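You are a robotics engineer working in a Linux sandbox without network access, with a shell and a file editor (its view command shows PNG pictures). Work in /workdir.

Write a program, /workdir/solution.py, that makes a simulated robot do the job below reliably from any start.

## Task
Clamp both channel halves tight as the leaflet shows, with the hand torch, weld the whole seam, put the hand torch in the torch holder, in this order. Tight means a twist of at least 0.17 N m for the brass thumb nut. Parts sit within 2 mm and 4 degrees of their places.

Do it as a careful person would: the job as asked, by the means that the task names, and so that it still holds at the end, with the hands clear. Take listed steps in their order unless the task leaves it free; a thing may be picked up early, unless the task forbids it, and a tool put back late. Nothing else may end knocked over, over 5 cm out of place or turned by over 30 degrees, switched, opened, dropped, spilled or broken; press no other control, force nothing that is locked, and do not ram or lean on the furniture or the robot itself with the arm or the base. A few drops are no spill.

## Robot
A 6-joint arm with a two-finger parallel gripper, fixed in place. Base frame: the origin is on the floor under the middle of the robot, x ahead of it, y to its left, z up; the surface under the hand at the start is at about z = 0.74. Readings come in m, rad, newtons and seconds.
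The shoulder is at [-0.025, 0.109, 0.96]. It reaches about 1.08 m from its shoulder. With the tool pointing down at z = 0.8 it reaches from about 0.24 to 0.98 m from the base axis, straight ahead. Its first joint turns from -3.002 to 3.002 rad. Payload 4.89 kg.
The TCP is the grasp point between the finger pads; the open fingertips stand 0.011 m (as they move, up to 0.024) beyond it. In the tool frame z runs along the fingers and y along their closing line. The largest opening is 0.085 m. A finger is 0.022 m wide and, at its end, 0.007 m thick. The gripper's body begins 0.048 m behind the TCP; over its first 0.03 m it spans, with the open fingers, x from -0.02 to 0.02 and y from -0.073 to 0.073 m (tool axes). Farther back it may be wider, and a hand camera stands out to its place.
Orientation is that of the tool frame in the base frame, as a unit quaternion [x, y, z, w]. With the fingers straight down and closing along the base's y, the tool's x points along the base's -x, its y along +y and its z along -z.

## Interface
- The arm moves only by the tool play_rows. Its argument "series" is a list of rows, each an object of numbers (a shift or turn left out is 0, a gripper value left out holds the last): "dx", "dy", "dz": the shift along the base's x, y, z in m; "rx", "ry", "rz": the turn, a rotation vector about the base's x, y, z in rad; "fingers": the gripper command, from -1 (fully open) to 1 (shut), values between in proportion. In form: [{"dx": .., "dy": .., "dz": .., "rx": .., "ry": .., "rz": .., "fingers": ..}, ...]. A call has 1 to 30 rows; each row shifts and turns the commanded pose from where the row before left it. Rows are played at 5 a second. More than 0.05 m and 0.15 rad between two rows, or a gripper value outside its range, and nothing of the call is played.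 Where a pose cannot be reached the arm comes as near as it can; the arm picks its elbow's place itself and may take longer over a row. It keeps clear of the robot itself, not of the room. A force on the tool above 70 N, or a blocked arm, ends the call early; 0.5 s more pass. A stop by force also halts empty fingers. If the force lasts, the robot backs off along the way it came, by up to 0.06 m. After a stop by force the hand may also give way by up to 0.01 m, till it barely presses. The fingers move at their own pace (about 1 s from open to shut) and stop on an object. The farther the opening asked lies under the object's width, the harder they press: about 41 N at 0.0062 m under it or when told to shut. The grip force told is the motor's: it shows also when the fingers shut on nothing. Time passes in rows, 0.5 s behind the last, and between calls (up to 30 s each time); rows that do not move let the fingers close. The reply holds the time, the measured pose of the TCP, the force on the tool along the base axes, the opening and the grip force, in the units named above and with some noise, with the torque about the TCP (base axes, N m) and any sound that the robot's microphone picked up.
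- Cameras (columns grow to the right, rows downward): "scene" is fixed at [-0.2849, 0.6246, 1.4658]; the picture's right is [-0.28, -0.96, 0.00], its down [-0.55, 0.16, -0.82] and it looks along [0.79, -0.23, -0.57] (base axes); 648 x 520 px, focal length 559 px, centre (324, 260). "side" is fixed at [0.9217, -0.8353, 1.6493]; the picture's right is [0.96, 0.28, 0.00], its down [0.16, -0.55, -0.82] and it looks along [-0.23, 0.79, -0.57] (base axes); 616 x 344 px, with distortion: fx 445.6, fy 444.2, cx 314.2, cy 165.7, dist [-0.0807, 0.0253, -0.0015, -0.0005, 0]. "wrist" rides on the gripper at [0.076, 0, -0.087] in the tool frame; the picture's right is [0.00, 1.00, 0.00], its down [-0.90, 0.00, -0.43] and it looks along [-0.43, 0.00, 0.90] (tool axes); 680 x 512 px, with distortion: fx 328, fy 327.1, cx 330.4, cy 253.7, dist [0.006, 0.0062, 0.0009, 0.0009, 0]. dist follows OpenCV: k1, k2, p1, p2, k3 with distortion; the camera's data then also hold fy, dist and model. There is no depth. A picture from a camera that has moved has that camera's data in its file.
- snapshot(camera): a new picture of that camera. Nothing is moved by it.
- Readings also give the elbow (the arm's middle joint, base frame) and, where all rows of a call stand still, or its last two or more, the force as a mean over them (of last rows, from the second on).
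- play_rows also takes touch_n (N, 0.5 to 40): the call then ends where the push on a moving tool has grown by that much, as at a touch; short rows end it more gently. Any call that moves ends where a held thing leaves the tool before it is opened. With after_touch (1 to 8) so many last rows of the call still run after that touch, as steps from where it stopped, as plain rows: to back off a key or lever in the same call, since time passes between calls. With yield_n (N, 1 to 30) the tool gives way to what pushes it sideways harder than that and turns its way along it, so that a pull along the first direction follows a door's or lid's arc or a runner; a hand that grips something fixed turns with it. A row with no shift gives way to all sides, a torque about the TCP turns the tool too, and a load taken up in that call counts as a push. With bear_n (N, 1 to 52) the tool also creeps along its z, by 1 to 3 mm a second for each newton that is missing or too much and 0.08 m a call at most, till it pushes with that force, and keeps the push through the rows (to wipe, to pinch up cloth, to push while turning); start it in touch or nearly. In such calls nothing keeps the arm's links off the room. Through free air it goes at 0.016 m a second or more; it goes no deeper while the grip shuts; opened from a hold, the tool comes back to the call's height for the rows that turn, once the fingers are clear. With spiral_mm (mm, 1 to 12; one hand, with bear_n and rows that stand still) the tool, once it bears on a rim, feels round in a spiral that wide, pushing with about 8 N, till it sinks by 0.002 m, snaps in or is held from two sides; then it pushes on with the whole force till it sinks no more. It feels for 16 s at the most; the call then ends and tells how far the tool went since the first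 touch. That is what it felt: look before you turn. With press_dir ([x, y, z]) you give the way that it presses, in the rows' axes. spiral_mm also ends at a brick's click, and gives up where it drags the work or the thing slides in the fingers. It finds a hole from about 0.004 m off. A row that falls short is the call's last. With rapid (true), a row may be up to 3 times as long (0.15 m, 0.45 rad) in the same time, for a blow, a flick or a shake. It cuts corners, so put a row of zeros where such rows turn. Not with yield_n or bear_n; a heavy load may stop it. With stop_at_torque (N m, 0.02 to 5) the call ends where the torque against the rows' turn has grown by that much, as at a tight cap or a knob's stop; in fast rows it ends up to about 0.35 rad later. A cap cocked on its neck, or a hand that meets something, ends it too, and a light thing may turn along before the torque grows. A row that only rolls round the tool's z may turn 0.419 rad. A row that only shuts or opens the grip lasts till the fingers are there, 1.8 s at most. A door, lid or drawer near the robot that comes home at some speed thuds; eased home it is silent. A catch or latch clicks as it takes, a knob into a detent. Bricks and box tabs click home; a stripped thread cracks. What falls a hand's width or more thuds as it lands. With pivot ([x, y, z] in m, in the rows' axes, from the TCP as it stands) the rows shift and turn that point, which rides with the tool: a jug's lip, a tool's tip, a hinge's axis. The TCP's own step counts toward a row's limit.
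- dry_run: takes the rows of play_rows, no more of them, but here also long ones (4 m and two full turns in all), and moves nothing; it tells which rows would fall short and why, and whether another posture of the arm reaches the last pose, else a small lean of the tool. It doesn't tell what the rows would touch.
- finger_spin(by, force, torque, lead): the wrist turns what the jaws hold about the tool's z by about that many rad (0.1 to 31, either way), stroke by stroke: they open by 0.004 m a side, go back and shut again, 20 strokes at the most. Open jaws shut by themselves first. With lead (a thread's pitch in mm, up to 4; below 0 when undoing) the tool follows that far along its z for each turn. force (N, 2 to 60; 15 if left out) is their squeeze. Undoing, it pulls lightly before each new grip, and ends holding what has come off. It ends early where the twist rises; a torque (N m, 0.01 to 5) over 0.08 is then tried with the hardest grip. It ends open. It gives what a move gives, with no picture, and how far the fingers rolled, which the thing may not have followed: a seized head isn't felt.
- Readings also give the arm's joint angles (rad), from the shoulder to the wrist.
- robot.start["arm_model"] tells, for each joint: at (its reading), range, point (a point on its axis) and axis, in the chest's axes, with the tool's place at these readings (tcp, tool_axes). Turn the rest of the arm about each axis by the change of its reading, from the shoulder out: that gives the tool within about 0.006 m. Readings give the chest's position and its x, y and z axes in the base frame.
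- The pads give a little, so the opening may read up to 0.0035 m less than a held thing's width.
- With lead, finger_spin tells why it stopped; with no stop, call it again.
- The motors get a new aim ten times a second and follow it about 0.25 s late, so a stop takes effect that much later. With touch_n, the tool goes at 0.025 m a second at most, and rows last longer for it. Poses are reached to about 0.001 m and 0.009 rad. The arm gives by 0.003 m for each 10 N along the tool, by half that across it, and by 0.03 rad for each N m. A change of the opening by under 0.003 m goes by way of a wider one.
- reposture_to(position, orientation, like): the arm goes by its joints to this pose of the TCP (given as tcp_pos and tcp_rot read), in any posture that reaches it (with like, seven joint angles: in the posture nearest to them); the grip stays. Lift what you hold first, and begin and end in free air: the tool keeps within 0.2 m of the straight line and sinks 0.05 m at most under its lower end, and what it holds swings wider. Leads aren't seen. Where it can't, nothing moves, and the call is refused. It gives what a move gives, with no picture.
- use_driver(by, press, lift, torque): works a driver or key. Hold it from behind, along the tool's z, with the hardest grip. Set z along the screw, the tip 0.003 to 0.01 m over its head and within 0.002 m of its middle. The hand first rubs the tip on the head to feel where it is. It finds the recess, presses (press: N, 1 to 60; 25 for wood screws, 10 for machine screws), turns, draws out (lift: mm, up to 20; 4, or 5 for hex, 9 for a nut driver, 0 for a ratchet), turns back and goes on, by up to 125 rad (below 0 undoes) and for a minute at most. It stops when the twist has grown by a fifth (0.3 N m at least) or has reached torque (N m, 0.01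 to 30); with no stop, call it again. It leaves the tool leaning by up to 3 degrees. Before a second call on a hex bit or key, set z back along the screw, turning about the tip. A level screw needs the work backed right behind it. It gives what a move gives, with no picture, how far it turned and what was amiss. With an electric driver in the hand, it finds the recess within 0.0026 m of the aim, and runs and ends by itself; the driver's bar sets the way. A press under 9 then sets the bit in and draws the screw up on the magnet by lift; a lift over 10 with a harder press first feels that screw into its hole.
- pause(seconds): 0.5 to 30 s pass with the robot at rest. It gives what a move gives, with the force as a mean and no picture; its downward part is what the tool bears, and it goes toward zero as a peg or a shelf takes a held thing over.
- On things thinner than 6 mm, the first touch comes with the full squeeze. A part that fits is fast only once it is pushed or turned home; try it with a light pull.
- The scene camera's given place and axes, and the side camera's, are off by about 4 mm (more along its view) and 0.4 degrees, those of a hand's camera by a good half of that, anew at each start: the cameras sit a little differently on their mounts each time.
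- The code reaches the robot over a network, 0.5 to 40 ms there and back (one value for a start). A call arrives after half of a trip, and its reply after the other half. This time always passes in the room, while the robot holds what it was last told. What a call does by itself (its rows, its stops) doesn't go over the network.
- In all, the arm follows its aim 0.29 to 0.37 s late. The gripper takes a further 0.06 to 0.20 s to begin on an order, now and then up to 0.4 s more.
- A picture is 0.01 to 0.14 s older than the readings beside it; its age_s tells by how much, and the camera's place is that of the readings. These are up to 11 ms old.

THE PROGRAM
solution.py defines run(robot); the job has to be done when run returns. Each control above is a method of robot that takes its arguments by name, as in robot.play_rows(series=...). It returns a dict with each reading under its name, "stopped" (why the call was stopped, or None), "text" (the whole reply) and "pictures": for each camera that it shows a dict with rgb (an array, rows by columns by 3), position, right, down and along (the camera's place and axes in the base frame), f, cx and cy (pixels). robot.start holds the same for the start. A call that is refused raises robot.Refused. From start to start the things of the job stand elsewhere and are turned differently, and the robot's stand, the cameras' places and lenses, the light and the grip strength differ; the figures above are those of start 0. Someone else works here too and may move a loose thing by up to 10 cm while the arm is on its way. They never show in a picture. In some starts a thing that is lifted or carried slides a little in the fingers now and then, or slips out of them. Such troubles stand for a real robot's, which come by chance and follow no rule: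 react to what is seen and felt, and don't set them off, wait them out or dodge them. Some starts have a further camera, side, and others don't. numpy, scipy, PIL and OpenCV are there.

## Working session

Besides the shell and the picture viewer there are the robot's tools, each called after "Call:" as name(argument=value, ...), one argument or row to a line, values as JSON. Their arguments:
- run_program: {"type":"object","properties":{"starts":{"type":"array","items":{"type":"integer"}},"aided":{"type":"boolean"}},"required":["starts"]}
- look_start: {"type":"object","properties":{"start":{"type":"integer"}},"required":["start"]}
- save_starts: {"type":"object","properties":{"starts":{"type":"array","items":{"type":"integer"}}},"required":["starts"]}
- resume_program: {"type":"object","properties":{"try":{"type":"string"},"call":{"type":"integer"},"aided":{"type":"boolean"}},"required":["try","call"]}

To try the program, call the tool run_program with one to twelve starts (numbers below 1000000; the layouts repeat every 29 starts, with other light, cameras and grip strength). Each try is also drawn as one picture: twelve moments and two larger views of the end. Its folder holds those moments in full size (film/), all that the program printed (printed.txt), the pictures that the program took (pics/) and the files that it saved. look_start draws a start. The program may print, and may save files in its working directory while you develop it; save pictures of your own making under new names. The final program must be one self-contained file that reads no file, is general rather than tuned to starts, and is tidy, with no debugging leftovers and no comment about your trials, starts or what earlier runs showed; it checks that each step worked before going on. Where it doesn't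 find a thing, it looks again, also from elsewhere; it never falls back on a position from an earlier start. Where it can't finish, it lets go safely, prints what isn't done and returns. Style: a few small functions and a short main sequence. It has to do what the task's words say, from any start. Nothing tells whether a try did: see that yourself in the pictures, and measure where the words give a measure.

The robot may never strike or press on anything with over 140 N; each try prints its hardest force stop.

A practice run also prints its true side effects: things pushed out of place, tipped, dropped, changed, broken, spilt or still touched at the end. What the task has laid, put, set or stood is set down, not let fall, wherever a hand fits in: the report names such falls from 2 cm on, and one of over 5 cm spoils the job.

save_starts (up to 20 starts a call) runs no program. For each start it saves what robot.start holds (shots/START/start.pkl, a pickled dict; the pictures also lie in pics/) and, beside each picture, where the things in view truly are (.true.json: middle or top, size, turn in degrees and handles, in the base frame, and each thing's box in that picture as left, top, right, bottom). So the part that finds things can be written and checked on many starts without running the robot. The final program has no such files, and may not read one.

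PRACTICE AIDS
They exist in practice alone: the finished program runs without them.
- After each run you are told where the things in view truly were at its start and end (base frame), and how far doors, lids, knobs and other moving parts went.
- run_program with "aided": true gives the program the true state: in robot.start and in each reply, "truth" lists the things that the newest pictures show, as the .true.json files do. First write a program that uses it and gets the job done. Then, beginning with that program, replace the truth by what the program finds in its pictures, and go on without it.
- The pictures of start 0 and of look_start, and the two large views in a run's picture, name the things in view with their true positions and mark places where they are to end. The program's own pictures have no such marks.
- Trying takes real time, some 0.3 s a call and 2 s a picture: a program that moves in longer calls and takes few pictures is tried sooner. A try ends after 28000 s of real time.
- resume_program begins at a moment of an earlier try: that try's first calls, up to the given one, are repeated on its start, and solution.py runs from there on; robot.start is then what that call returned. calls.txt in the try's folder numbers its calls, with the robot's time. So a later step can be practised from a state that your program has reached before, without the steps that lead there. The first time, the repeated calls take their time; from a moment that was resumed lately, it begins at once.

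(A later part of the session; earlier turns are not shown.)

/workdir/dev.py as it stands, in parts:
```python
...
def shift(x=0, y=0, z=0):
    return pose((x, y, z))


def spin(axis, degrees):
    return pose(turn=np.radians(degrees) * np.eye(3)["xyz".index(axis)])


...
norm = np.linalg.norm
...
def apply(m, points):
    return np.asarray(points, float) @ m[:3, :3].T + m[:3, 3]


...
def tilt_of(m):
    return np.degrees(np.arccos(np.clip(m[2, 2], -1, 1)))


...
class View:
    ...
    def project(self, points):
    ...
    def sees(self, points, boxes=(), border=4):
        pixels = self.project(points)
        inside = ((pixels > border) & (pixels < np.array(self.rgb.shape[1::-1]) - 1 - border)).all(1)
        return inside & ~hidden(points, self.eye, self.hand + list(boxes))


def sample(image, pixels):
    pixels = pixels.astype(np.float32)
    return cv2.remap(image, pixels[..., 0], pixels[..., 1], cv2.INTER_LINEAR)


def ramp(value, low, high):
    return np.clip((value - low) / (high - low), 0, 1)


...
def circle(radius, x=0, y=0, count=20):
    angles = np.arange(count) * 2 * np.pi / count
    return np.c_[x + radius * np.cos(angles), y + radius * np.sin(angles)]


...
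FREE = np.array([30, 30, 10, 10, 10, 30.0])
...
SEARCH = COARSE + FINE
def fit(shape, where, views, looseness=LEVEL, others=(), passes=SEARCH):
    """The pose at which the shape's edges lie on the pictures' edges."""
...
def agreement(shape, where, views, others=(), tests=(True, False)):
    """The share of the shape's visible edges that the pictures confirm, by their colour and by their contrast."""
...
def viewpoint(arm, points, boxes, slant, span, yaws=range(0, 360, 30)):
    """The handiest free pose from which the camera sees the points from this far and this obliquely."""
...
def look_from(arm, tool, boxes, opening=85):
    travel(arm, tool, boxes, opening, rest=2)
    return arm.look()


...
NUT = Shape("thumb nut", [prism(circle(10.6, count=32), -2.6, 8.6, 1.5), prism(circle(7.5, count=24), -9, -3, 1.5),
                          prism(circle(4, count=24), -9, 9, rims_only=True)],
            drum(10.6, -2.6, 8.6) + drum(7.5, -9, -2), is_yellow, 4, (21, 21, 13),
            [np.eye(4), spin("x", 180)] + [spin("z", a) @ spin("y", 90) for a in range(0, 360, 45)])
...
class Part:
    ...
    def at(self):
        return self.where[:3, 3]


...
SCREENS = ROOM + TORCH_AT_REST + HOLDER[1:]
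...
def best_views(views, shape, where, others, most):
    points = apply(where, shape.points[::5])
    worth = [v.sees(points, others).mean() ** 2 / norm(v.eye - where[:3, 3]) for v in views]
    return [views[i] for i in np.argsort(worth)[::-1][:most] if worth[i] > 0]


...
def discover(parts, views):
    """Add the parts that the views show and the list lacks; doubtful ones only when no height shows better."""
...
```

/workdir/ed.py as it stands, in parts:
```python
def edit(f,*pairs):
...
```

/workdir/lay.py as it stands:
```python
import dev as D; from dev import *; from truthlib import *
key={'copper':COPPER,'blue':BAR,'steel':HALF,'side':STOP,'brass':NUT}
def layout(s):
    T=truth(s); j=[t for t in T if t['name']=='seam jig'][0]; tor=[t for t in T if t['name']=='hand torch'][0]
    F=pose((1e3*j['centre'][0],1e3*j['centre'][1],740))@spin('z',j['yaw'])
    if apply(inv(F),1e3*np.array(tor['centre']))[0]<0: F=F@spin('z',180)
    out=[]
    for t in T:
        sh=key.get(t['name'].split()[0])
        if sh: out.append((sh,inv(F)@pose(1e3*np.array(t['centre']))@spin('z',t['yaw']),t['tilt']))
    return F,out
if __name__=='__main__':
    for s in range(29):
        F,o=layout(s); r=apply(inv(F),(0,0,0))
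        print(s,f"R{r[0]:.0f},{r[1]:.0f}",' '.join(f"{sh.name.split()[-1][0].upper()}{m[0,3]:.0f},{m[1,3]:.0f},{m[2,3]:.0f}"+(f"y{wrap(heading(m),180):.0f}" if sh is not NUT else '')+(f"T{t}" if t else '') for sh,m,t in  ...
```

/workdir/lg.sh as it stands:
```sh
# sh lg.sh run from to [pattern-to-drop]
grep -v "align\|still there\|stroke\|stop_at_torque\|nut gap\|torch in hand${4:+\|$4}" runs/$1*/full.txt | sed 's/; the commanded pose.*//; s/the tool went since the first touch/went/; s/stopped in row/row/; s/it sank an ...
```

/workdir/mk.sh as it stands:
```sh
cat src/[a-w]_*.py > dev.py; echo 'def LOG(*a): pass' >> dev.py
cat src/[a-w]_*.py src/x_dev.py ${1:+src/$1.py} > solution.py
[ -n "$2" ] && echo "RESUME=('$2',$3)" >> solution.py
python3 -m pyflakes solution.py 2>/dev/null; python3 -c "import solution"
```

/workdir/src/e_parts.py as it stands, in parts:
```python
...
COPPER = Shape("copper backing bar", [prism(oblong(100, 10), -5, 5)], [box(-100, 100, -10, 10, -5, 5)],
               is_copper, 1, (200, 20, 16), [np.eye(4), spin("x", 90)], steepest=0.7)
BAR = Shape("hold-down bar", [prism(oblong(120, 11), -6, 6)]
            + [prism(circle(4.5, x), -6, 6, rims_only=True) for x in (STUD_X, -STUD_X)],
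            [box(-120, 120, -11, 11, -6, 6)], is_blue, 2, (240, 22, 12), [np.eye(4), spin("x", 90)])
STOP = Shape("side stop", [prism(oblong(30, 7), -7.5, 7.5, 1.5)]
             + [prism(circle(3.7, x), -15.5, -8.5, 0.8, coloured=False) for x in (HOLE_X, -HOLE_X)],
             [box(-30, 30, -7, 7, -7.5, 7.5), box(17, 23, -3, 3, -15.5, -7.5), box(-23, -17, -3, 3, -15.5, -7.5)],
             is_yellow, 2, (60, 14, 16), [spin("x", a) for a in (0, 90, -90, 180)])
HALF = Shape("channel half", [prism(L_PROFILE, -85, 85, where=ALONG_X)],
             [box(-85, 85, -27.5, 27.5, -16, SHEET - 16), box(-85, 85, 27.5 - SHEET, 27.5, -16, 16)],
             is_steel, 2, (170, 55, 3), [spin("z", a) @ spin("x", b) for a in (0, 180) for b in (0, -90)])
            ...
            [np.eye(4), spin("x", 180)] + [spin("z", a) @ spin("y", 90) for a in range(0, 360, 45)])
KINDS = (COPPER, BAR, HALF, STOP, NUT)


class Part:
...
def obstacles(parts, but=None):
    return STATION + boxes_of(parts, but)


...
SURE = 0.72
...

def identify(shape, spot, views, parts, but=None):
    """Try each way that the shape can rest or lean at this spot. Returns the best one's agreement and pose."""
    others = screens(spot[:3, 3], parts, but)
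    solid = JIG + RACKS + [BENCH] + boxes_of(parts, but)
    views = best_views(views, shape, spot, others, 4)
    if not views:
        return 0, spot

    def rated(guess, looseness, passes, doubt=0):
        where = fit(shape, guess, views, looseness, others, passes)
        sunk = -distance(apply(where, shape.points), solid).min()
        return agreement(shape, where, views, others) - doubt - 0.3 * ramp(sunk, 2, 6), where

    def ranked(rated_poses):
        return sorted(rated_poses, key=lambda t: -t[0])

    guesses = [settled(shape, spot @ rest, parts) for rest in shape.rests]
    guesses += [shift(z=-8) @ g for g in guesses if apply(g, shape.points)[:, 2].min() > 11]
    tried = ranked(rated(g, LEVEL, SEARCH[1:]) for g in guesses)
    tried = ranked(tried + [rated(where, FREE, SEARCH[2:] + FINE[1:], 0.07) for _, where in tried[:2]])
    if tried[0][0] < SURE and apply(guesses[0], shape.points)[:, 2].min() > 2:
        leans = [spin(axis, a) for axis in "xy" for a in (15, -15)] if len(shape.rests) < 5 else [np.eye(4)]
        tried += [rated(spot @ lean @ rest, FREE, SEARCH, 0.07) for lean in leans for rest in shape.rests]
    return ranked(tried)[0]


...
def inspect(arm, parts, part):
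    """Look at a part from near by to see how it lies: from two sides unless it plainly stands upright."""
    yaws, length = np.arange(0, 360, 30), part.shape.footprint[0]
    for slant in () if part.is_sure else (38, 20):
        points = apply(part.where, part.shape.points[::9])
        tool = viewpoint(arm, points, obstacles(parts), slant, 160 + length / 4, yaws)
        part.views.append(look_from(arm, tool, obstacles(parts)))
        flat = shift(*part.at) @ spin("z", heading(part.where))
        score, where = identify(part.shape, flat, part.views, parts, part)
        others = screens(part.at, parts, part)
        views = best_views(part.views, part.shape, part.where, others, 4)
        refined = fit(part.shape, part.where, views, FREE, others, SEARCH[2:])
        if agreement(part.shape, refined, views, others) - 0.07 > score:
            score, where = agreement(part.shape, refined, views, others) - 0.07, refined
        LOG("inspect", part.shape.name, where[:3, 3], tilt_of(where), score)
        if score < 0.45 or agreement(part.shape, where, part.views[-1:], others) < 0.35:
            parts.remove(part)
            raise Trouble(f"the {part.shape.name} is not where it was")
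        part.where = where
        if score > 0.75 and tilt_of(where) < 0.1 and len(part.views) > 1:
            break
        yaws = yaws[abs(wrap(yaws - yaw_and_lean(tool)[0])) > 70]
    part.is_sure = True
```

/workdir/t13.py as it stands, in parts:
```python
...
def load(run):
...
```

```bash
cd /workdir && cat > t28.py <<'EOF'
from t13 import *
import sys
FACE=np.stack([np.c_[circle(r,count=24),np.full(24,8.8)] for r in np.arange(5.5,9.1,0.5)],1)
def even(v,w,th=0.2):
    p=apply(w,FACE); s=v.sees(p[:,-1])
    if s.mean()<.5: return np.nan
    b=sample(v.rgb,v.project(p))[s][...,0]+1
    return (np.ptp(b,axis=1)/np.median(b)<th).mean()
import re
for run in sys.argv[1:]:
    V=load(run); sv=[v for c,v in V.items() if c<30]
    for l in open(glob.glob(f'runs/{run}*')[0]+'/full.txt'):
        m=re.match(r'\[(\d+)\] (inspect|discover) thumb nut.*?\[(.*?)\] (\S+) (\S+)',l)
        if m:
            c=int(m[1]); p=np.array(m[3].split(),float)
            if m[2]=='inspect' and 45<float(m[4])<135: continue
            vs=[v for k,v in V.items() if c-7<k<=c] if m[2]=='inspect' or c>40 else sv
            vs=best_views(vs,NUT,shift(*p),SCREENS,3)
            w=fit(NUT,shift(*p),vs,FREE,SCREENS,SEARCH[1:])
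            print(run,l.strip()[:70],'|',' '.join(f'{norm(v.eye-p):.0f}:{even(v,w):.2f}/{even(v,w,.12):.2f}' for v in vs))
EOF
python3 t28.py 022 021
```

```text
022 [29] discover thumb nut 0 0.74 [299.13  -1.02   9.  ] -0.00 0.00 | 316:0.27/0.18 357:0.25/0.08 438:0.17/0.12
022 [29] discover thumb nut 0 0.85 [ 339.29 -122.55    9.  ] -0.00 0.00 | 373:0.62/0.46 385:0.71/0.42 467:0.71/0.42
022 [29] discover thumb nut 0 0.83 [ 176.21 -182.37    9.  ] 0.00 0.00 | 363:0.92/0.75 407:0.83/0.75 442:0.71/0.67
022 [29] discover thumb nut 0 0.75 [ 100.17 -168.09    9.  ] -0.00 0.00 | 283:1.00/0.96 344:1.00/0.96 375:0.96/0.54
022 [187] inspect thumb nut [  99.89 -167.91    9.83] 1.33 0.72 | 168:1.00/1.00 305:nan/nan
022 [189] inspect thumb nut [  99.9  -167.91    9.8 ] 1.60 0.68 | 167:1.00/1.00 168:1.00/1.00 305:nan/nan
022 [203] discover thumb nut 0 0.84 [ 185.27 -141.4     9.  ] 0.00 0.00 | 270:1.00/0.83 312:1.00/0.92 318:0.96/0.79
022 [205] inspect thumb nut [ 185.19 -141.47    9.  ] 0.00 0.83 | 167:1.00/0.88 270:1.00/0.79 312:1.00/0.88
022 [241] inspect thumb nut [ 176.06 -182.41    9.  ] 0.00 0.83 | 219:0.96/0.75
022 [310] inspect thumb nut [299.16  -0.88   9.  ] 0.00 0.68 | 218:0.12/0.04
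022 [312] inspect thumb nut [298.65  -1.02   9.  ] 0.00 0.65 | 216:0.21/0.00 218:0.21/0.04
022 [326] inspect thumb nut [ 241.79 -209.85    8.6 ] 180.00 0.78 | 148:0.21/0.08 171:0.08/0.08 193:0.04/0.00
022 [328] inspect thumb nut [ 241.4  -209.93    9.39] 176.68 0.74 | 170:0.08/0.04 175:0.21/0.12 193:0.12/0.00
022 [361] inspect thumb nut [ 241.3 -209.8    9. ] 0.00 0.85 | 145:0.25/0.04 170:1.00/0.88 194:0.46/0.29
022 [401] inspect thumb nut [ 339.48 -122.27    9.  ] 0.00 0.82 | 219:0.71/0.58
022 [415] inspect thumb nut [ 320.79 -239.23    9.  ] 0.00 0.82 | 147:0.17/0.12 169:1.00/0.88 192:1.00/0.83
021 [29] discover thumb nut 0 0.80 [-105.93 -138.16    9.  ] -0.00 0.00 | 257:0.67/0.46 390:1.00/0.83 396:0.96/0.83
021 [29] discover thumb nut 0 0.83 [ 198.01 -179.1     9.  ] -0.00 0.00 | 355:1.00/0.88 410:0.88/0.54 423:0.71/0.62
021 [29] discover thumb nut 0 0.86 [433.19  20.63   9.  ] 0.00 0.00 | 344:0.79/0.58 404:0.83/0.62 532:nan/nan
021 [29] discover thumb nut 0 0.83 [  91.22 -156.12    9.  ] 0.00 0.00 | 266:1.00/0.75 365:1.00/0.92 379:1.00/0.92
021 [157] inspect thumb nut [-105.85 -138.13    9.  ] 0.00 0.75 | 159:0.96/0.83 216:0.71/0.42
021 [196] inspect thumb nut [  91.17 -156.14    9.  ] 0.00 0.78 | 161:1.00/0.96 266:0.94/0.78
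021 [270] inspect thumb nut [ 198.12 -179.11    9.  ] 0.00 0.81 | 160:0.96/0.67
021 [308] inspect thumb nut [433.2   20.55   9.  ] 0.00 0.80 | 158:0.71/0.62
```

```bash
cd /workdir && cat > /tmp/e.py <<'EOF'
from ed import edit
edit('e_parts.py',
('''KINDS = (COPPER, BAR, HALF, STOP, NUT)
''','''NUT_FACE = np.stack([np.c_[circle(radius, count=24), np.full(24, 8.8)] for radius in np.arange(5.5, 9.1, 0.5)], 1)
KINDS = (COPPER, BAR, HALF, STOP, NUT)
'''),
('''def identify(shape''','''def likeness(shape, where, views, others):
    """The agreement, lessened for a nut whose broad end is not evenly lit: its other end has a step there."""
    face, evens = apply(where, NUT_FACE), []
    for view in views if shape is NUT else ():
        sight = view.eye - where[:3, 3]
        if sight @ where[:3, 2] > 0.7 * norm(sight) and view.sees(face[:, -1], others).all():
            red = sample(view.rgb, view.project(face))[..., 0]
            evens.append(np.mean(np.ptp(red, axis=1) < 0.2 * np.median(red)))
    return agreement(shape, where, views, others) * (0.7 + 0.3 * ramp(max(evens, default=1), 0.3, 0.6))


def identify(shape'''),
('return agreement(shape, where, views, others) - doubt','return likeness(shape, where, views, others) - doubt'),
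(('    if tried[0][0] < SURE and apply','    return ranked(tried)[0]'),'''    if tried[0][0] < SURE and (shape.is_round or apply(guesses[0], shape.points)[:, 2].min() > 2):
        count = 2 if shape.is_round else None
        turns = [spin(axis, a) @ rest for axis in "xy" for a in (15, -15) for rest in shape.rests[:count]]
        tried += [rated(spot @ turn, FREE, SEARCH, 0.07) for turn in turns + shape.rests[2:] * shape.is_round]
'''),
('''        if agreement(part.shape, refined, views, others) - 0.07 > score:
            score, where = agreement(part.shape, refined, views, others) - 0.07, refined
''','''        if likeness(part.shape, refined, views, others) - 0.07 > score:
            score, where = likeness(part.shape, refined, views, others) - 0.07, refined
'''),
('''        tool = viewpoint(arm, points, obstacles(parts), slant, 160 + length / 4, yaws)
        part.views.append(look_from(arm, tool, obstacles(parts)))
''','''        try:
            tool = viewpoint(arm, points, obstacles(parts), slant, 160 + length / 4, yaws)
            part.views.append(look_from(arm, tool, obstacles(parts)))
        except Unreachable:
            continue
'''))
EOF
cat ed.py; PYTHONPATH=. python3 /tmp/e.py; sh mk.sh; sed -n '/^def identify/,/^def sightings/p' src/e_parts.py; ls t2[0-6].py; head -30 t20.py
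```

```text
def edit(f,*pairs):
    s=open('src/'+f).read()
    for a,b in pairs:
        if isinstance(a,tuple):
            i=s.index(a[0]); j=s.index(a[1],i) if a[1] else len(s); s=s[:i]+b+s[j:]
        else:
            assert s.count(a)==1,(f,a,s.count(a)); s=s.replace(a,b)
    open('src/'+f,'w').write(s)
def identify(shape, spot, views, parts, but=None):
    """Try each way that the shape can rest or lean at this spot. Returns the best one's agreement and pose."""
    others = screens(spot[:3, 3], parts, but)
    solid = JIG + RACKS + [BENCH] + boxes_of(parts, but)
    views = best_views(views, shape, spot, others, 4)
    if not views:
        return 0, spot

    def rated(guess, looseness, passes, doubt=0):
        where = fit(shape, guess, views, looseness, others, passes)
        sunk = -distance(apply(where, shape.points), solid).min()
        return likeness(shape, where, views, others) - doubt - 0.3 * ramp(sunk, 2, 6), where

    def ranked(rated_poses):
        return sorted(rated_poses, key=lambda t: -t[0])

    guesses = [settled(shape, spot @ rest, parts) for rest in shape.rests]
    guesses += [shift(z=-8) @ g for g in guesses if apply(g, shape.points)[:, 2].min() > 11]
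    tried = ranked(rated(g, LEVEL, SEARCH[1:]) for g in guesses)
    tried = ranked(tried + [rated(where, FREE, SEARCH[2:] + FINE[1:], 0.07) for _, where in tried[:2]])
    if tried[0][0] < SURE and (shape.is_round or apply(guesses[0], shape.points)[:, 2].min() > 2):
        count = 2 if shape.is_round else None
        turns = [spin(axis, a) @ rest for axis in "xy" for a in (15, -15) for rest in shape.rests[:count]]
        tried += [rated(spot @ turn, FREE, SEARCH, 0.07) for turn in turns + shape.rests[2:] * shape.is_round]
    return ranked(tried)[0]


def sightings(shape, views, parts, height):
t20.py
t21.py
t22.py
t23.py
t24.py
t25.py
t26.py
from t18 import *
for run in ('005_start13','005_start2','006_start1','006_start20','006_start23','006_start24','006_start25','006_start9','007_start14','016_start39','019'):
    V=list(load(run).values())[:6]
    d=pickle.load(open(glob.glob(f'runs/{run}*')[0]+'/log.pkl','rb'))
    F,o=layout(int(glob.glob(f'runs/{run}*')[0].split('start')[1])%29)
    T0=[v.told.copy() for v in V]
    for mode in 'ABC':
        for v,t in zip(V,T0):
            v.told=t.copy()
            if mode=='B': v.told=v.told_tool@LENS
            if mode=='C': v.told[:3,3]=(v.told_tool@LENS)[:3,3]
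        fr,mo=calibrate(V,d['frame'],np.zeros(6),SEARCH+FINE[-1:])
        res=[difference(fit(JIG_SHAPE,np.eye(4),[v],np.array([30,30,30,.001,.001,30]),FITTINGS[:4],FINE),np.eye(4))[[0,1,2,5]] for v in V]
        ag=agreement(JIG_SHAPE,np.eye(4),V,FITTINGS[:4])
        for v in V: v.place(v.told_tool,mo); v.hand=[]
        w=fit(fing(85),np.eye(4),V,np.array([30,30,30,.001,.001,.001]),(),[(8,False),(5,False),(3,False),(2,False),(1.5,False)])
        for v in V: v.place(fr,mo)
        print(run,mode,'ag %.2f'%ag,'res',np.std(res,0).round(2),'fing',w[:3,3].round(2),'frame',difference(fr,F).round(2))
```

```bash
cd /workdir && cat > t30.py <<'EOF'
from t13 import *
import dev as D,sys,time
def one(run):
    V=load(run); vs=list(V.values())[:14]
    F,o=layout(int(glob.glob(f'runs/{run}*')[0].split('start')[1])%29)
    sc={}
    D.LOG=lambda *a: sc.__setitem__(tuple(a[4].round(3)),a[3]) if a[0]=='discover' else None
    parts=[]; t=time.process_time(); discover(parts,vs); out=[f'{run} cpu {time.process_time()-t:.0f} n {len(parts)}']
    for sh,m,tl in o:
        c=[p for p in parts if p.shape is sh]; p=min(c,key=lambda p:norm(p.at-m[:3,3])) if c else None
        if p is None or norm(p.at-m[:3,3])>6 or sh is NUT: out.append(f'   {sh.name} {m[:3,3].round()} T{tl}: '+('none' if p is None else f'd {norm(p.at-m[:3,3]):.1f} T{tilt_of(p.where):.0f} s {sc[tuple(p.at.round(3))]:.2f}'))
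    return '\n'.join(out)
from multiprocessing import Pool
for x in Pool(2).imap(one,sys.argv[1:]): print(x,flush=True)
EOF
python3 t30.py 005_start13 005_start2 006_start1 006_start20 006_start23 006_start24 006_start25 006_start9 016_start39 021 022
```

```text
005_start13 cpu 27 n 11
   thumb nut [ 176. -183.    9.] T0: d 0.4 T0 s 0.82
   thumb nut [ 100. -168.    9.] T0: d 0.3 T0 s 0.73
   thumb nut [ 339. -123.    9.] T0: d 0.4 T0 s 0.81
   thumb nut [299.  -2.  12.] T161: d 1.0 T159 s 0.73
005_start2 cpu 52 n 11
   thumb nut [400. -87.   9.] T0: d 0.3 T0 s 0.86
   thumb nut [167. -13.  11.] T90: d 1.6 T90 s 0.73
   thumb nut [-62.  -1.  16.] T15: d 0.1 T15 s 0.77
   thumb nut [163.  54.  11.] T90: d 1.6 T90 s 0.71
006_start1 cpu 25 n 11
   thumb nut [-87.  -1.  16.] T15: d 0.3 T15 s 0.76
   thumb nut [  99. -130.    9.] T0: d 0.1 T0 s 0.85
   thumb nut [ 166. -142.    9.] T0: d 0.1 T0 s 0.87
   thumb nut [ 282. -158.    9.] T0: d 0.5 T0 s 0.87
006_start20 cpu 29 n 11
   thumb nut [ 259. -167.    9.] T0: d 0.5 T0 s 0.87
   thumb nut [ 282. -133.    9.] T180: d 0.5 T180 s 0.80
   thumb nut [229.  -7.  21.] T0: d 0.5 T0 s 0.77
   thumb nut [ 9. 11. 14.] T0: d 0.1 T0 s 0.83
006_start23 cpu 46 n 11
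   thumb nut [158. -77.   9.] T0: d 0.6 T0 s 0.83
   thumb nut [223. -42.  21.] T0: d 0.2 T0 s 0.81
   thumb nut [ 298. -112.   12.] T162: d 0.9 T161 s 0.70
   thumb nut [291.   6.   9.] T0: d 0.4 T0 s 0.84
006_start24 cpu 26 n 11
   thumb nut [  89. -136.    9.] T0: d 1.0 T0 s 0.81
   thumb nut [28.  0. 16.] T14: d 0.7 T13 s 0.78
   thumb nut [ 333. -128.    9.] T0: d 0.5 T0 s 0.85
   thumb nut [ 49. 196.   9.] T0: d 0.3 T0 s 0.83
006_start25 cpu 58 n 11
   thumb nut [ -99. -143.    9.] T0: d 0.1 T0 s 0.80
   thumb nut [  25. -114.    9.] T0: d 0.7 T0 s 0.81
   thumb nut [168. -76.  11.] T90: d 1.1 T90 s 0.73
   thumb nut [ 50. 105.  11.] T90: d 1.1 T90 s 0.66
006_start9 cpu 53 n 11
   thumb nut [-9. -9. 16.] T90: d 0.9 T90 s 0.72
   thumb nut [122. -98.   9.] T0: d 0.2 T0 s 0.83
   thumb nut [221. -49.  21.] T0: d 1.5 T2 s 0.75
   thumb nut [216.  13.  21.] T0: d 0.5 T0 s 0.74
016_start39 cpu 24 n 11
   thumb nut [  71. -125.    9.] T0: d 0.0 T0 s 0.83
   thumb nut [ 267. -118.    9.] T0: d 0.1 T0 s 0.84
   thumb nut [  35. -107.    9.] T0: d 0.2 T0 s 0.86
   thumb nut [153. -36.   9.] T0: d 0.2 T0 s 0.86
021 cpu 22 n 11
   thumb nut [-107. -138.    9.] T0: d 0.9 T0 s 0.80
   thumb nut [  91. -156.    9.] T0: d 0.9 T0 s 0.83
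   thumb nut [ 197. -179.    9.] T0: d 0.8 T0 s 0.83
   thumb nut [433.  21.   9.] T0: d 0.7 T0 s 0.86
022 cpu 30 n 11
   thumb nut [ 176. -183.    9.] T0: d 0.7 T0 s 0.83
   thumb nut [ 100. -168.    9.] T0: d 0.2 T0 s 0.75
   thumb nut [ 339. -123.    9.] T0: d 0.5 T0 s 0.85
   thumb nut [299.  -2.  12.] T161: d 1.4 T157 s 0.73
```

Call:
run_program(
  starts=[31,49],
  aided=true,
)

```text
start 31: the program ran to its end; ended at 1207 s after 536 calls; force stops 0; side effects: none; picture: runs/023_start31/film.png
truly, at the start (base frame, m): copper backing bar middle [0.8, -0.15, 0.757], turned -90.0 degrees; side stop middle [0.489, -0.367, 0.751], turned -137.0 degrees; steel channel half middle [0.474, 0.178, 0.756], turned 97.0 degrees; blue hold-down bar middle [0.508, -0.155, 0.746], turned 88.0 degrees; side stop middle [0.65, -0.441, 0.751], turned 8.0 degrees; steel channel half middle [0.648, 0.088, 0.756], turned -87.0 degrees; blue hold-down bar middle [0.781, 0.13, 0.758], turned -90.0 degrees; brass thumb nut middle [0.578, -0.55, 0.749], turned -85.0 degrees; brass thumb nut middle [0.652, -0.317, 0.751], turned -7.0 degrees; brass thumb nut middle [0.664, -0.088, 0.756], turned 111.0 degrees; brass thumb nut middle [0.719, -0.313, 0.751], turned 2.0 degrees; hand torch middle [0.666, -0.495, 0.829], turned -90.0 degrees; seam jig middle [0.665, -0.15, 0.759], turned -90.0 degrees; torch holder top [0.645, -0.495, 0.747], turned -90.0 degrees
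truly, at the end (base frame, m): copper backing bar middle [0.665, -0.15, 0.75], turned -90.0 degrees; side stop middle [0.727, -0.15, 0.758], turned 90.0 degrees; steel channel half middle [0.637, -0.15, 0.771], turned 90.0 degrees; blue hold-down bar middle [0.689, -0.151, 0.764], turned 90.0 degrees; side stop middle [0.603, -0.15, 0.758], turned -90.0 degrees; steel channel half middle [0.693, -0.15, 0.771], turned -90.0 degrees; blue hold-down bar middle [0.64, -0.15, 0.764], turned 90.0 degrees; brass thumb nut middle [0.641, -0.045, 0.779], turned 27.0 degrees; brass thumb nut middle [0.689, -0.045, 0.779], turned -145.0 degrees; brass thumb nut middle [0.641, -0.255, 0.779], turned -119.0 degrees; brass thumb nut middle [0.689, -0.255, 0.779], turned 58.0 degrees; hand torch middle [0.667, -0.495, 0.829], turned -90.0 degrees; seam jig middle [0.665, -0.15, 0.759], turned -90.0 degrees; torch holder top [0.645, -0.495, 0.747], turned -90.0 degrees; hand torch cable middle [0.871, -0.384, 0.773]
[121] TROUBLE stopped on the way: stopped in row 8: the held thing left the tool; the commanded pose is now the measured one
[209] TROUBLE the thumb nut is not in the fingers

start 49: the program ran to its end; ended at 1193 s after 525 calls; force stops 0; side effects: none; picture: runs/023_start49/film.png
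truly, at the start (base frame, m): copper backing bar middle [0.8, -0.1, 0.757], turned -90.0 degrees; side stop middle [0.653, -0.268, 0.751], turned -3.0 degrees; steel channel half middle [0.601, 0.238, 0.756], turned -152.0 degrees; blue hold-down bar middle [0.729, 0.18, 0.758], turned -90.0 degrees; side stop middle [0.502, -0.299, 0.751], turned -19.0 degrees; steel channel half middle [0.503, -0.171, 0.756], turned 78.0 degrees; blue hold-down bar middle [0.787, 0.213, 0.758], turned -98.0 degrees; brass thumb nut middle [0.498, -0.359, 0.749], turned -29.0 degrees; brass thumb nut middle [0.532, -0.382, 0.749], turned 124.0 degrees; brass thumb nut middle [0.676, -0.109, 0.754], turned 99.0 degrees; brass thumb nut middle [0.658, -0.329, 0.761], turned 165.0 degrees; hand torch middle [0.666, -0.445, 0.829], turned -90.0 degrees; seam jig middle [0.665, -0.1, 0.759], turned -90.0 degrees; torch holder top [0.645, -0.445, 0.747], turned -90.0 degrees
truly, at the end (base frame, m): copper backing bar middle [0.665, -0.1, 0.75], turned -90.0 degrees; side stop middle [0.727, -0.1, 0.758], turned -91.0 degrees; steel channel half middle [0.637, -0.1, 0.771], turned 90.0 degrees; blue hold-down bar middle [0.688, -0.099, 0.764], turned 90.0 degrees; side stop middle [0.603, -0.1, 0.758], turned -90.0 degrees; steel channel half middle [0.693, -0.1, 0.771], turned -91.0 degrees; blue hold-down bar middle [0.64, -0.1, 0.764], turned 90.0 degrees; brass thumb nut middle [0.641, -0.205, 0.779], turned 103.0 degrees; brass thumb nut middle [0.641, 0.005, 0.779], turned 136.0 degrees; brass thumb nut middle [0.689, 0.005, 0.779], turned -76.0 degrees; brass thumb nut middle [0.689, -0.205, 0.779], turned -118.0 degrees; hand torch middle [0.666, -0.445, 0.829], turned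 -90.0 degrees; seam jig middle [0.665, -0.1, 0.759], turned -90.0 degrees; torch holder top [0.645, -0.445, 0.747], turned -90.0 degrees; hand torch cable middle [0.871, -0.333, 0.773]
[106] TROUBLE stopped on the way: stopped in row 9: the held thing left the tool; the commanded pose is now the measured one
[157] TROUBLE stopped on the way: stopped in row 8: the held thing left the tool; the commanded pose is now the measured one
[267] TROUBLE stopped on the way: stopped in row 20: the held thing left the tool; the commanded pose is now the measured one
[514] TROUBLE the torch does not go into its holder
```

```bash
cd /workdir; sh lg.sh 023_start31 0 9999 "checkpoint\|at grasp\|lifted\|discover"
```

```text
[13] jig 0.94 [ 0.31 -1.13 0.61 0.07 0.11 -0.12]
[31] inspect thumb nut [-61.65 -0.74 15.79] 13.39 0.75
[33] inspect thumb nut [-61.46 -0.96 15.79] 14.68 0.75
[33] restage thumb nut [-61.46 -0.96 15.79] 14.68 lean [-23.67 -0.09 -0. ] 4 22 38 to [ 160. -300. 9.] 0.00
[43] in hand [-0.21 0.17 0.33 0. -1.74 0. ] 0.69
[44] > {'touch_n': 4} t 115.70 F [-0.8, -0.3, 0.8] M [-0.01, -0.01, 0.0] w 0.02 | row 9: touch
[44] set down [-0.29 0.34 1.7 0.97 0.03 -0.09] [ 0.3 -0.8 0.8]
[49] inspect thumb nut [ 159.62 -299.06 9. ] 0.00 0.74
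[51] inspect thumb nut [ 159.72 -299.06 9. ] 0.00 0.72
[62] in hand [-0.01 0.1 -0.55 -0. -0.33 -0. ] 0.91
[64] > {'bear_n': 10, 'spiral_mm': 3} t 157.10 F [0.6, -1.7, -1.9] M [0.01, -0.02, 0.11] w 0.02 | went: [0.0008, 0.0008, -0.0001] / row 5: sank
[64] guided [-0.72 0.54 -0.69 -0.32 -0.66 -0.35] [-0.18 -0.38 3.52]
[67] seated [-0.01 0.4 -0. 0. 0. -0.03] 0.91 [ 0.07 0.41 0.16 -0.01 0.44 -0.06]
[75] in hand [ 0.59 -0.02 -3.99 0. 0.93 -0.24] 0.75
[77] > {'bear_n': 10, 'spiral_mm': 3} t 185.80 F [1.0, 0.7, 1.7] M [0.01, -0.03, -0.04] w 0.01 | went: [-0.0009, -0.0004, 0.0001] / row 5: sank
[77] guided [ 0.43 -0.12 -0.93 1.1 -0.19 -0.03] [-0.01 -1.62 5.49]
[80] seated [-0.35 0.13 0. -0. -0. -0.24] 0.80 [-0.27 0.13 -0.21 0. -0.22 -0.24]
[80] restage side stop [291.19 -14.57 15.5 ] 0.00 lean [ 3.86 -26.72 0. ] 29 60 69 to [ 240. -210. 15.5] 0.00
[91] in hand [ 1.4 0.04 -0.72 0. 1.1 0.13] 0.84
[92] > {'touch_n': 4} t 211.80 F [0.1, 0.4, 0.7] M [0.0, 0.0, 0.02] w 0.06 | row 10: touch
[92] set down [ 1.25 -1.21 -0.15 0.14 0.12 0.23] [-0.4 0.1 0.7]
[97] inspect side stop [ 240.92 -211.36 15.5 ] 0.00 0.92
[106] in hand [ 0.47 -0.1 -0. 0. 0. -0.36] 0.90
[108] > {'bear_n': 10, 'spiral_mm': 3} t 244.20 F [-1.1, -2.3, 0.5] M [0.0, 0.0, 0.0] w 0.01 | went: [0.0002, 0.0004, 0.0002] / row 5: sank
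[108] guided [-0.16 0.08 -0.04 -0.05 -0.34 0.11] [-0.04 -1.26 5.85]
[111] seated [-0.39 0.23 0. -0. -0. 0.08] 0.80 [ 0.36 0.23 -1.48 -0.01 -1.05 0.06]
[121] > {} t 266.00 F [0.6, 1.4, -0.4] M [-0.06, -0.03, -0.01] w 0.00 | row 8: the held thing left the tool
[121] TROUBLE stopped on the way: row 8: the held thing left the tool
[140] in hand [-0.61 0.08 -0.59 -0. -0.34 0. ] 0.81
[147] laid [-0.1 0.56 -0.51 -0.33 0.18 0.31]
[147] guided [-0.1 0.56 -0.51 -0.33 0.18 0.31] [ 0.9 -2. 0.7]
[150] seated [-0.37 0.39 -0. 0. 0. 0.29] 0.90 [ 0.16 0.01 -2.45 -0.87 1.25 0.08]
[152] seated [-0.37 0.35 0. 0. 0. 0.21] 0.81 [-0.32 0.36 -0.18 0.26 0.15 0.21]
[160] in hand [-0.39 0.06 -0.81 -0. -0.17 0.14] 0.66
[163] > {'touch_n': 3} t 339.50 F [1.1, -0.2, -2.5] M [0.0, 0.02, 0.05] w 0.00 | row 5: touch
[164] > {'touch_n': 6} t 342.20 F [0.6, -1.1, -2.1] M [-0.16, 0.02, 0.03] w 0.00 | row 9: touch
[164] laid [ 0.14 -0.31 -0.67 0.18 -0.35 -0.05]
[164] guided [ 0.14 -0.31 -0.67 0.18 -0.35 -0.05] [ 1.1 0.6 -2.1]
[167] seated [ 0.06 -0.28 0. 0. 0. -0.12] 0.83 [ 0.41 -0.16 -0.5 0.52 0.92 -0.1 ]
[175] in hand [-0.13 0.05 -0.41 0. -0.1 -0.08] 0.79
[177] > {'bear_n': 10, 'spiral_mm': 3} t 371.20 F [-0.5, 1.1, -0.4] M [0.06, 0.02, 0.01] w 0.02 | went: [-0.0002, -0.0015, 0.0] / row 5: sank
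[177] guided [ 0.66 0.01 -0.76 0.24 0.14 -0.78] [ 0.27 -0.06 4.45]
[180] seated [ 0.65 0.04 0. -0. -0. -0.48] 0.89 [ 0.06 0.14 -1.31 -0.01 -1. -0.53]
[189] in hand [-0.24 -0. -0. -0. 0. 0.03] 0.79
[191] > {'bear_n': 10, 'spiral_mm': 3} t 406.80 F [1.0, 0.1, -1.9] M [0.04, -0.01, 0.05] w 0.02 | went: [-0.0012, 0.0004, 0.0] / row 5: sank
[191] guided [-0.1 -0.68 0.32 0.7 0.04 -0.12] [-0.37 0.05 4.3 ]
[194] seated [ 0.2 -0.64 0. 0. -0. -0.01] 0.92 [-0.05 -0.65 -0.55 0.04 -0.42 -0.01]
[196] inspect thumb nut [167.24 -11.99 10.24] 90.00 0.73
[198] inspect thumb nut [167.14 -11.95 10.24] 90.00 0.73
[198] restage thumb nut [167.14 -11.95 10.24] 90.00 lean [ -2.9 -35.88 -0. ] 15 22 38 to [ 240. -210. 10.24] 90.00
[209] TROUBLE the thumb nut is not in the fingers
[219] inspect thumb nut [163.16 55.44 10.24] 90.00 0.71
[221] inspect thumb nut [163.12 55.4 10.24] 90.00 0.67
[221] restage thumb nut [163.12 55.4 10.24] 90.00 lean [ 1.98 -26.93 0. ] 15 22 38 to [ 80. -210. 10.24] 90.00
[229] in hand [-0.47 0.02 0.53 -0. 0.54 0.35] 0.49
[230] > {'touch_n': 4} t 538.50 F [0.1, 0.5, -0.3] M [0.02, -0.04, -0.01] w 0.02 | row 10: touch
[230] set down [-0.49 0.89 0.96 0.16 0.37 0.39] [-0.5 0.1 -0.3]
[235] inspect thumb nut [ 80.44 -208.95 10.24] 90.00 0.79
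[237] inspect thumb nut [ 79.51 -208.79 11.11] 90.77 0.74
[237] restage thumb nut [ 79.51 -208.79 11.11] 90.77 lean [-2.53 45.75 0. ] 15 22 38 to [ 80. -210. 9.] 0.00
[245] in hand [-0.4 0.14 0.08 -0. 0.33 -0. ] 0.77
[246] > {'touch_n': 4} t 574.40 F [1.6, -0.2, 1.0] M [0.0, -0.05, 0.03] w 0.02 | row 9: touch
[246] set down [-0.51 0.15 0.44 0.39 0.17 0.07] [0.2 1.6 1. ]
[251] inspect thumb nut [ 80.41 -211.49 9. ] 0.00 0.78
[262] in hand [-0.58 0.05 0.87 -0. 3.69 0. ] 0.64
[264] > {'bear_n': 10, 'spiral_mm': 3} t 614.50 F [1.2, -0.5, 0.6] M [-0.02, -0.01, 0.02] w 0.02 | went: [-0.0002, 0.0001, -0.0002] / row 5: sank
[264] guided [ 0.08 0.12 7.71 0.42 -0.37 0.01] [-1.88 0.3 7.19]
[290] inspect thumb nut [ 234.48 -215.03 12.21] 93.05 0.70
[292] inspect thumb nut [ 234.41 -214.93 11.54] 92.00 0.69
[292] restage thumb nut [ 234.41 -214.93 11.54] 92.00 lean [-1.38 47.02 0. ] 9 22 38 to [ 240. -210. 9.] 0.00
[302] in hand [-2.95 -0.09 0. 0. 0. -0. ] 0.74
[303] > {'touch_n': 4} t 716.60 F [0.6, -0.8, 0.7] M [-0.01, 0.02, 0.0] w 0.02 | row 9: touch
[303] set down [-1.85 -0.27 0.92 -0.03 -0.24 -0.16] [0.8 0.6 0.7]
[308] inspect thumb nut [ 241.97 -210.49 9. ] 0.00 0.81
[316] in hand [-0.58 0.19 0.86 0. -0.22 -0. ] 0.62
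[318] > {'bear_n': 10, 'spiral_mm': 3} t 749.40 F [-0.7, -1.1, 0.4] M [0.0, -0.01, 0.01] w 0.02 | went: [0.0001, 0.0001, -0.0003] / row 5: sank
[318] guided [ 0.35 0.12 7.56 -0.42 -0.57 0.14] [-1.15 -1.2 7.29]
[388] in hand [-0.59 0.09 0.81 -0. 3.58 0. ] 0.60
[390] > {'bear_n': 10, 'spiral_mm': 3} t 905.10 F [0.0, -1.0, 1.3] M [-0.01, 0.0, 0.02] w 0.02 | went: [-0.0004, 0.0003, -0.0004] / row 5: sank
[390] guided [ 0.35 0.14 7.22 0.85 -0.46 -1.02] [-0.02 -1.11 7.25]
[419] inspect thumb nut [399.92 -86.91 9. ] 0.00 0.85
[419] restage thumb nut [399.92 -86.91 9. ] 0.00 lean [13.5 23.38 0. ] 0 22 31 to [ 400. -240. 9.] 0.00
[430] in hand [-0.42 0.06 0.27 -0. -1.88 -0. ] 0.71
[431] > {'touch_n': 4} t 996.00 F [-1.4, -0.7, 0.0] M [0.02, 0.0, 0.01] w 0.02 | row 9: touch
[431] set down [0.82 0.38 0.79 0.47 0.78 0.08] [ 0.7 -1.4 0. ]
[436] inspect thumb nut [ 399.99 -239.34 9. ] 0.00 0.82
[444] in hand [-0.56 0.21 0.6 -0. 3.97 0. ] 0.60
[446] > {'bear_n': 10, 'spiral_mm': 3} t 1028.80 F [0.6, 0.8, 0.1] M [0.04, -0.03, 0.0] w 0.02 | went: [-0.0003, 0.0, -0.0002] / row 5: sank
[446] guided [-0.06 -0.23 7.2 0.65 0.18 -0.7 ] [ 0.16 -1.87 7.07]
[504] torch home [-0.01 0.2 0. 0. -0. 0.05] 0.96
[511] offsets [ 0.15 -3.7 1.46 -2.13 -1.68]
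[521] > {'touch_n': 2} t 1177.80 F [-1.4, -0.4, -3.6] M [0.02, -0.04, -0.13] w 0.04 | row 9: touch
[521] touch [84.87 0.4 18.13] [ 0.4 -1.41 -3.6 ]
[522] > {'bear_n': 5, 'press_dir': [0, 0, -1]} t 1184.50 F [-1.8, -1.0, 2.2] M [-0.41, 0.11, -0.07] w 0.04 | 
[522] pass [-86.18 -0.75 18.04] [ 1. -1.8 2.2]
[525] bare []
[532] > {'touch_n': 5} t 1202.00 F [0.0, -0.4, -2.0] M [-0.01, 0.26, 0.09] w 0.04 | row 9: touch
[532] torch down [-0.18 1.09 0.17 0.3 0.13 -0.09] [ 0.4 -0. -2. ]
[535] torch home [-0.11 0.62 0. 0. -0. -0.23] 0.96
```

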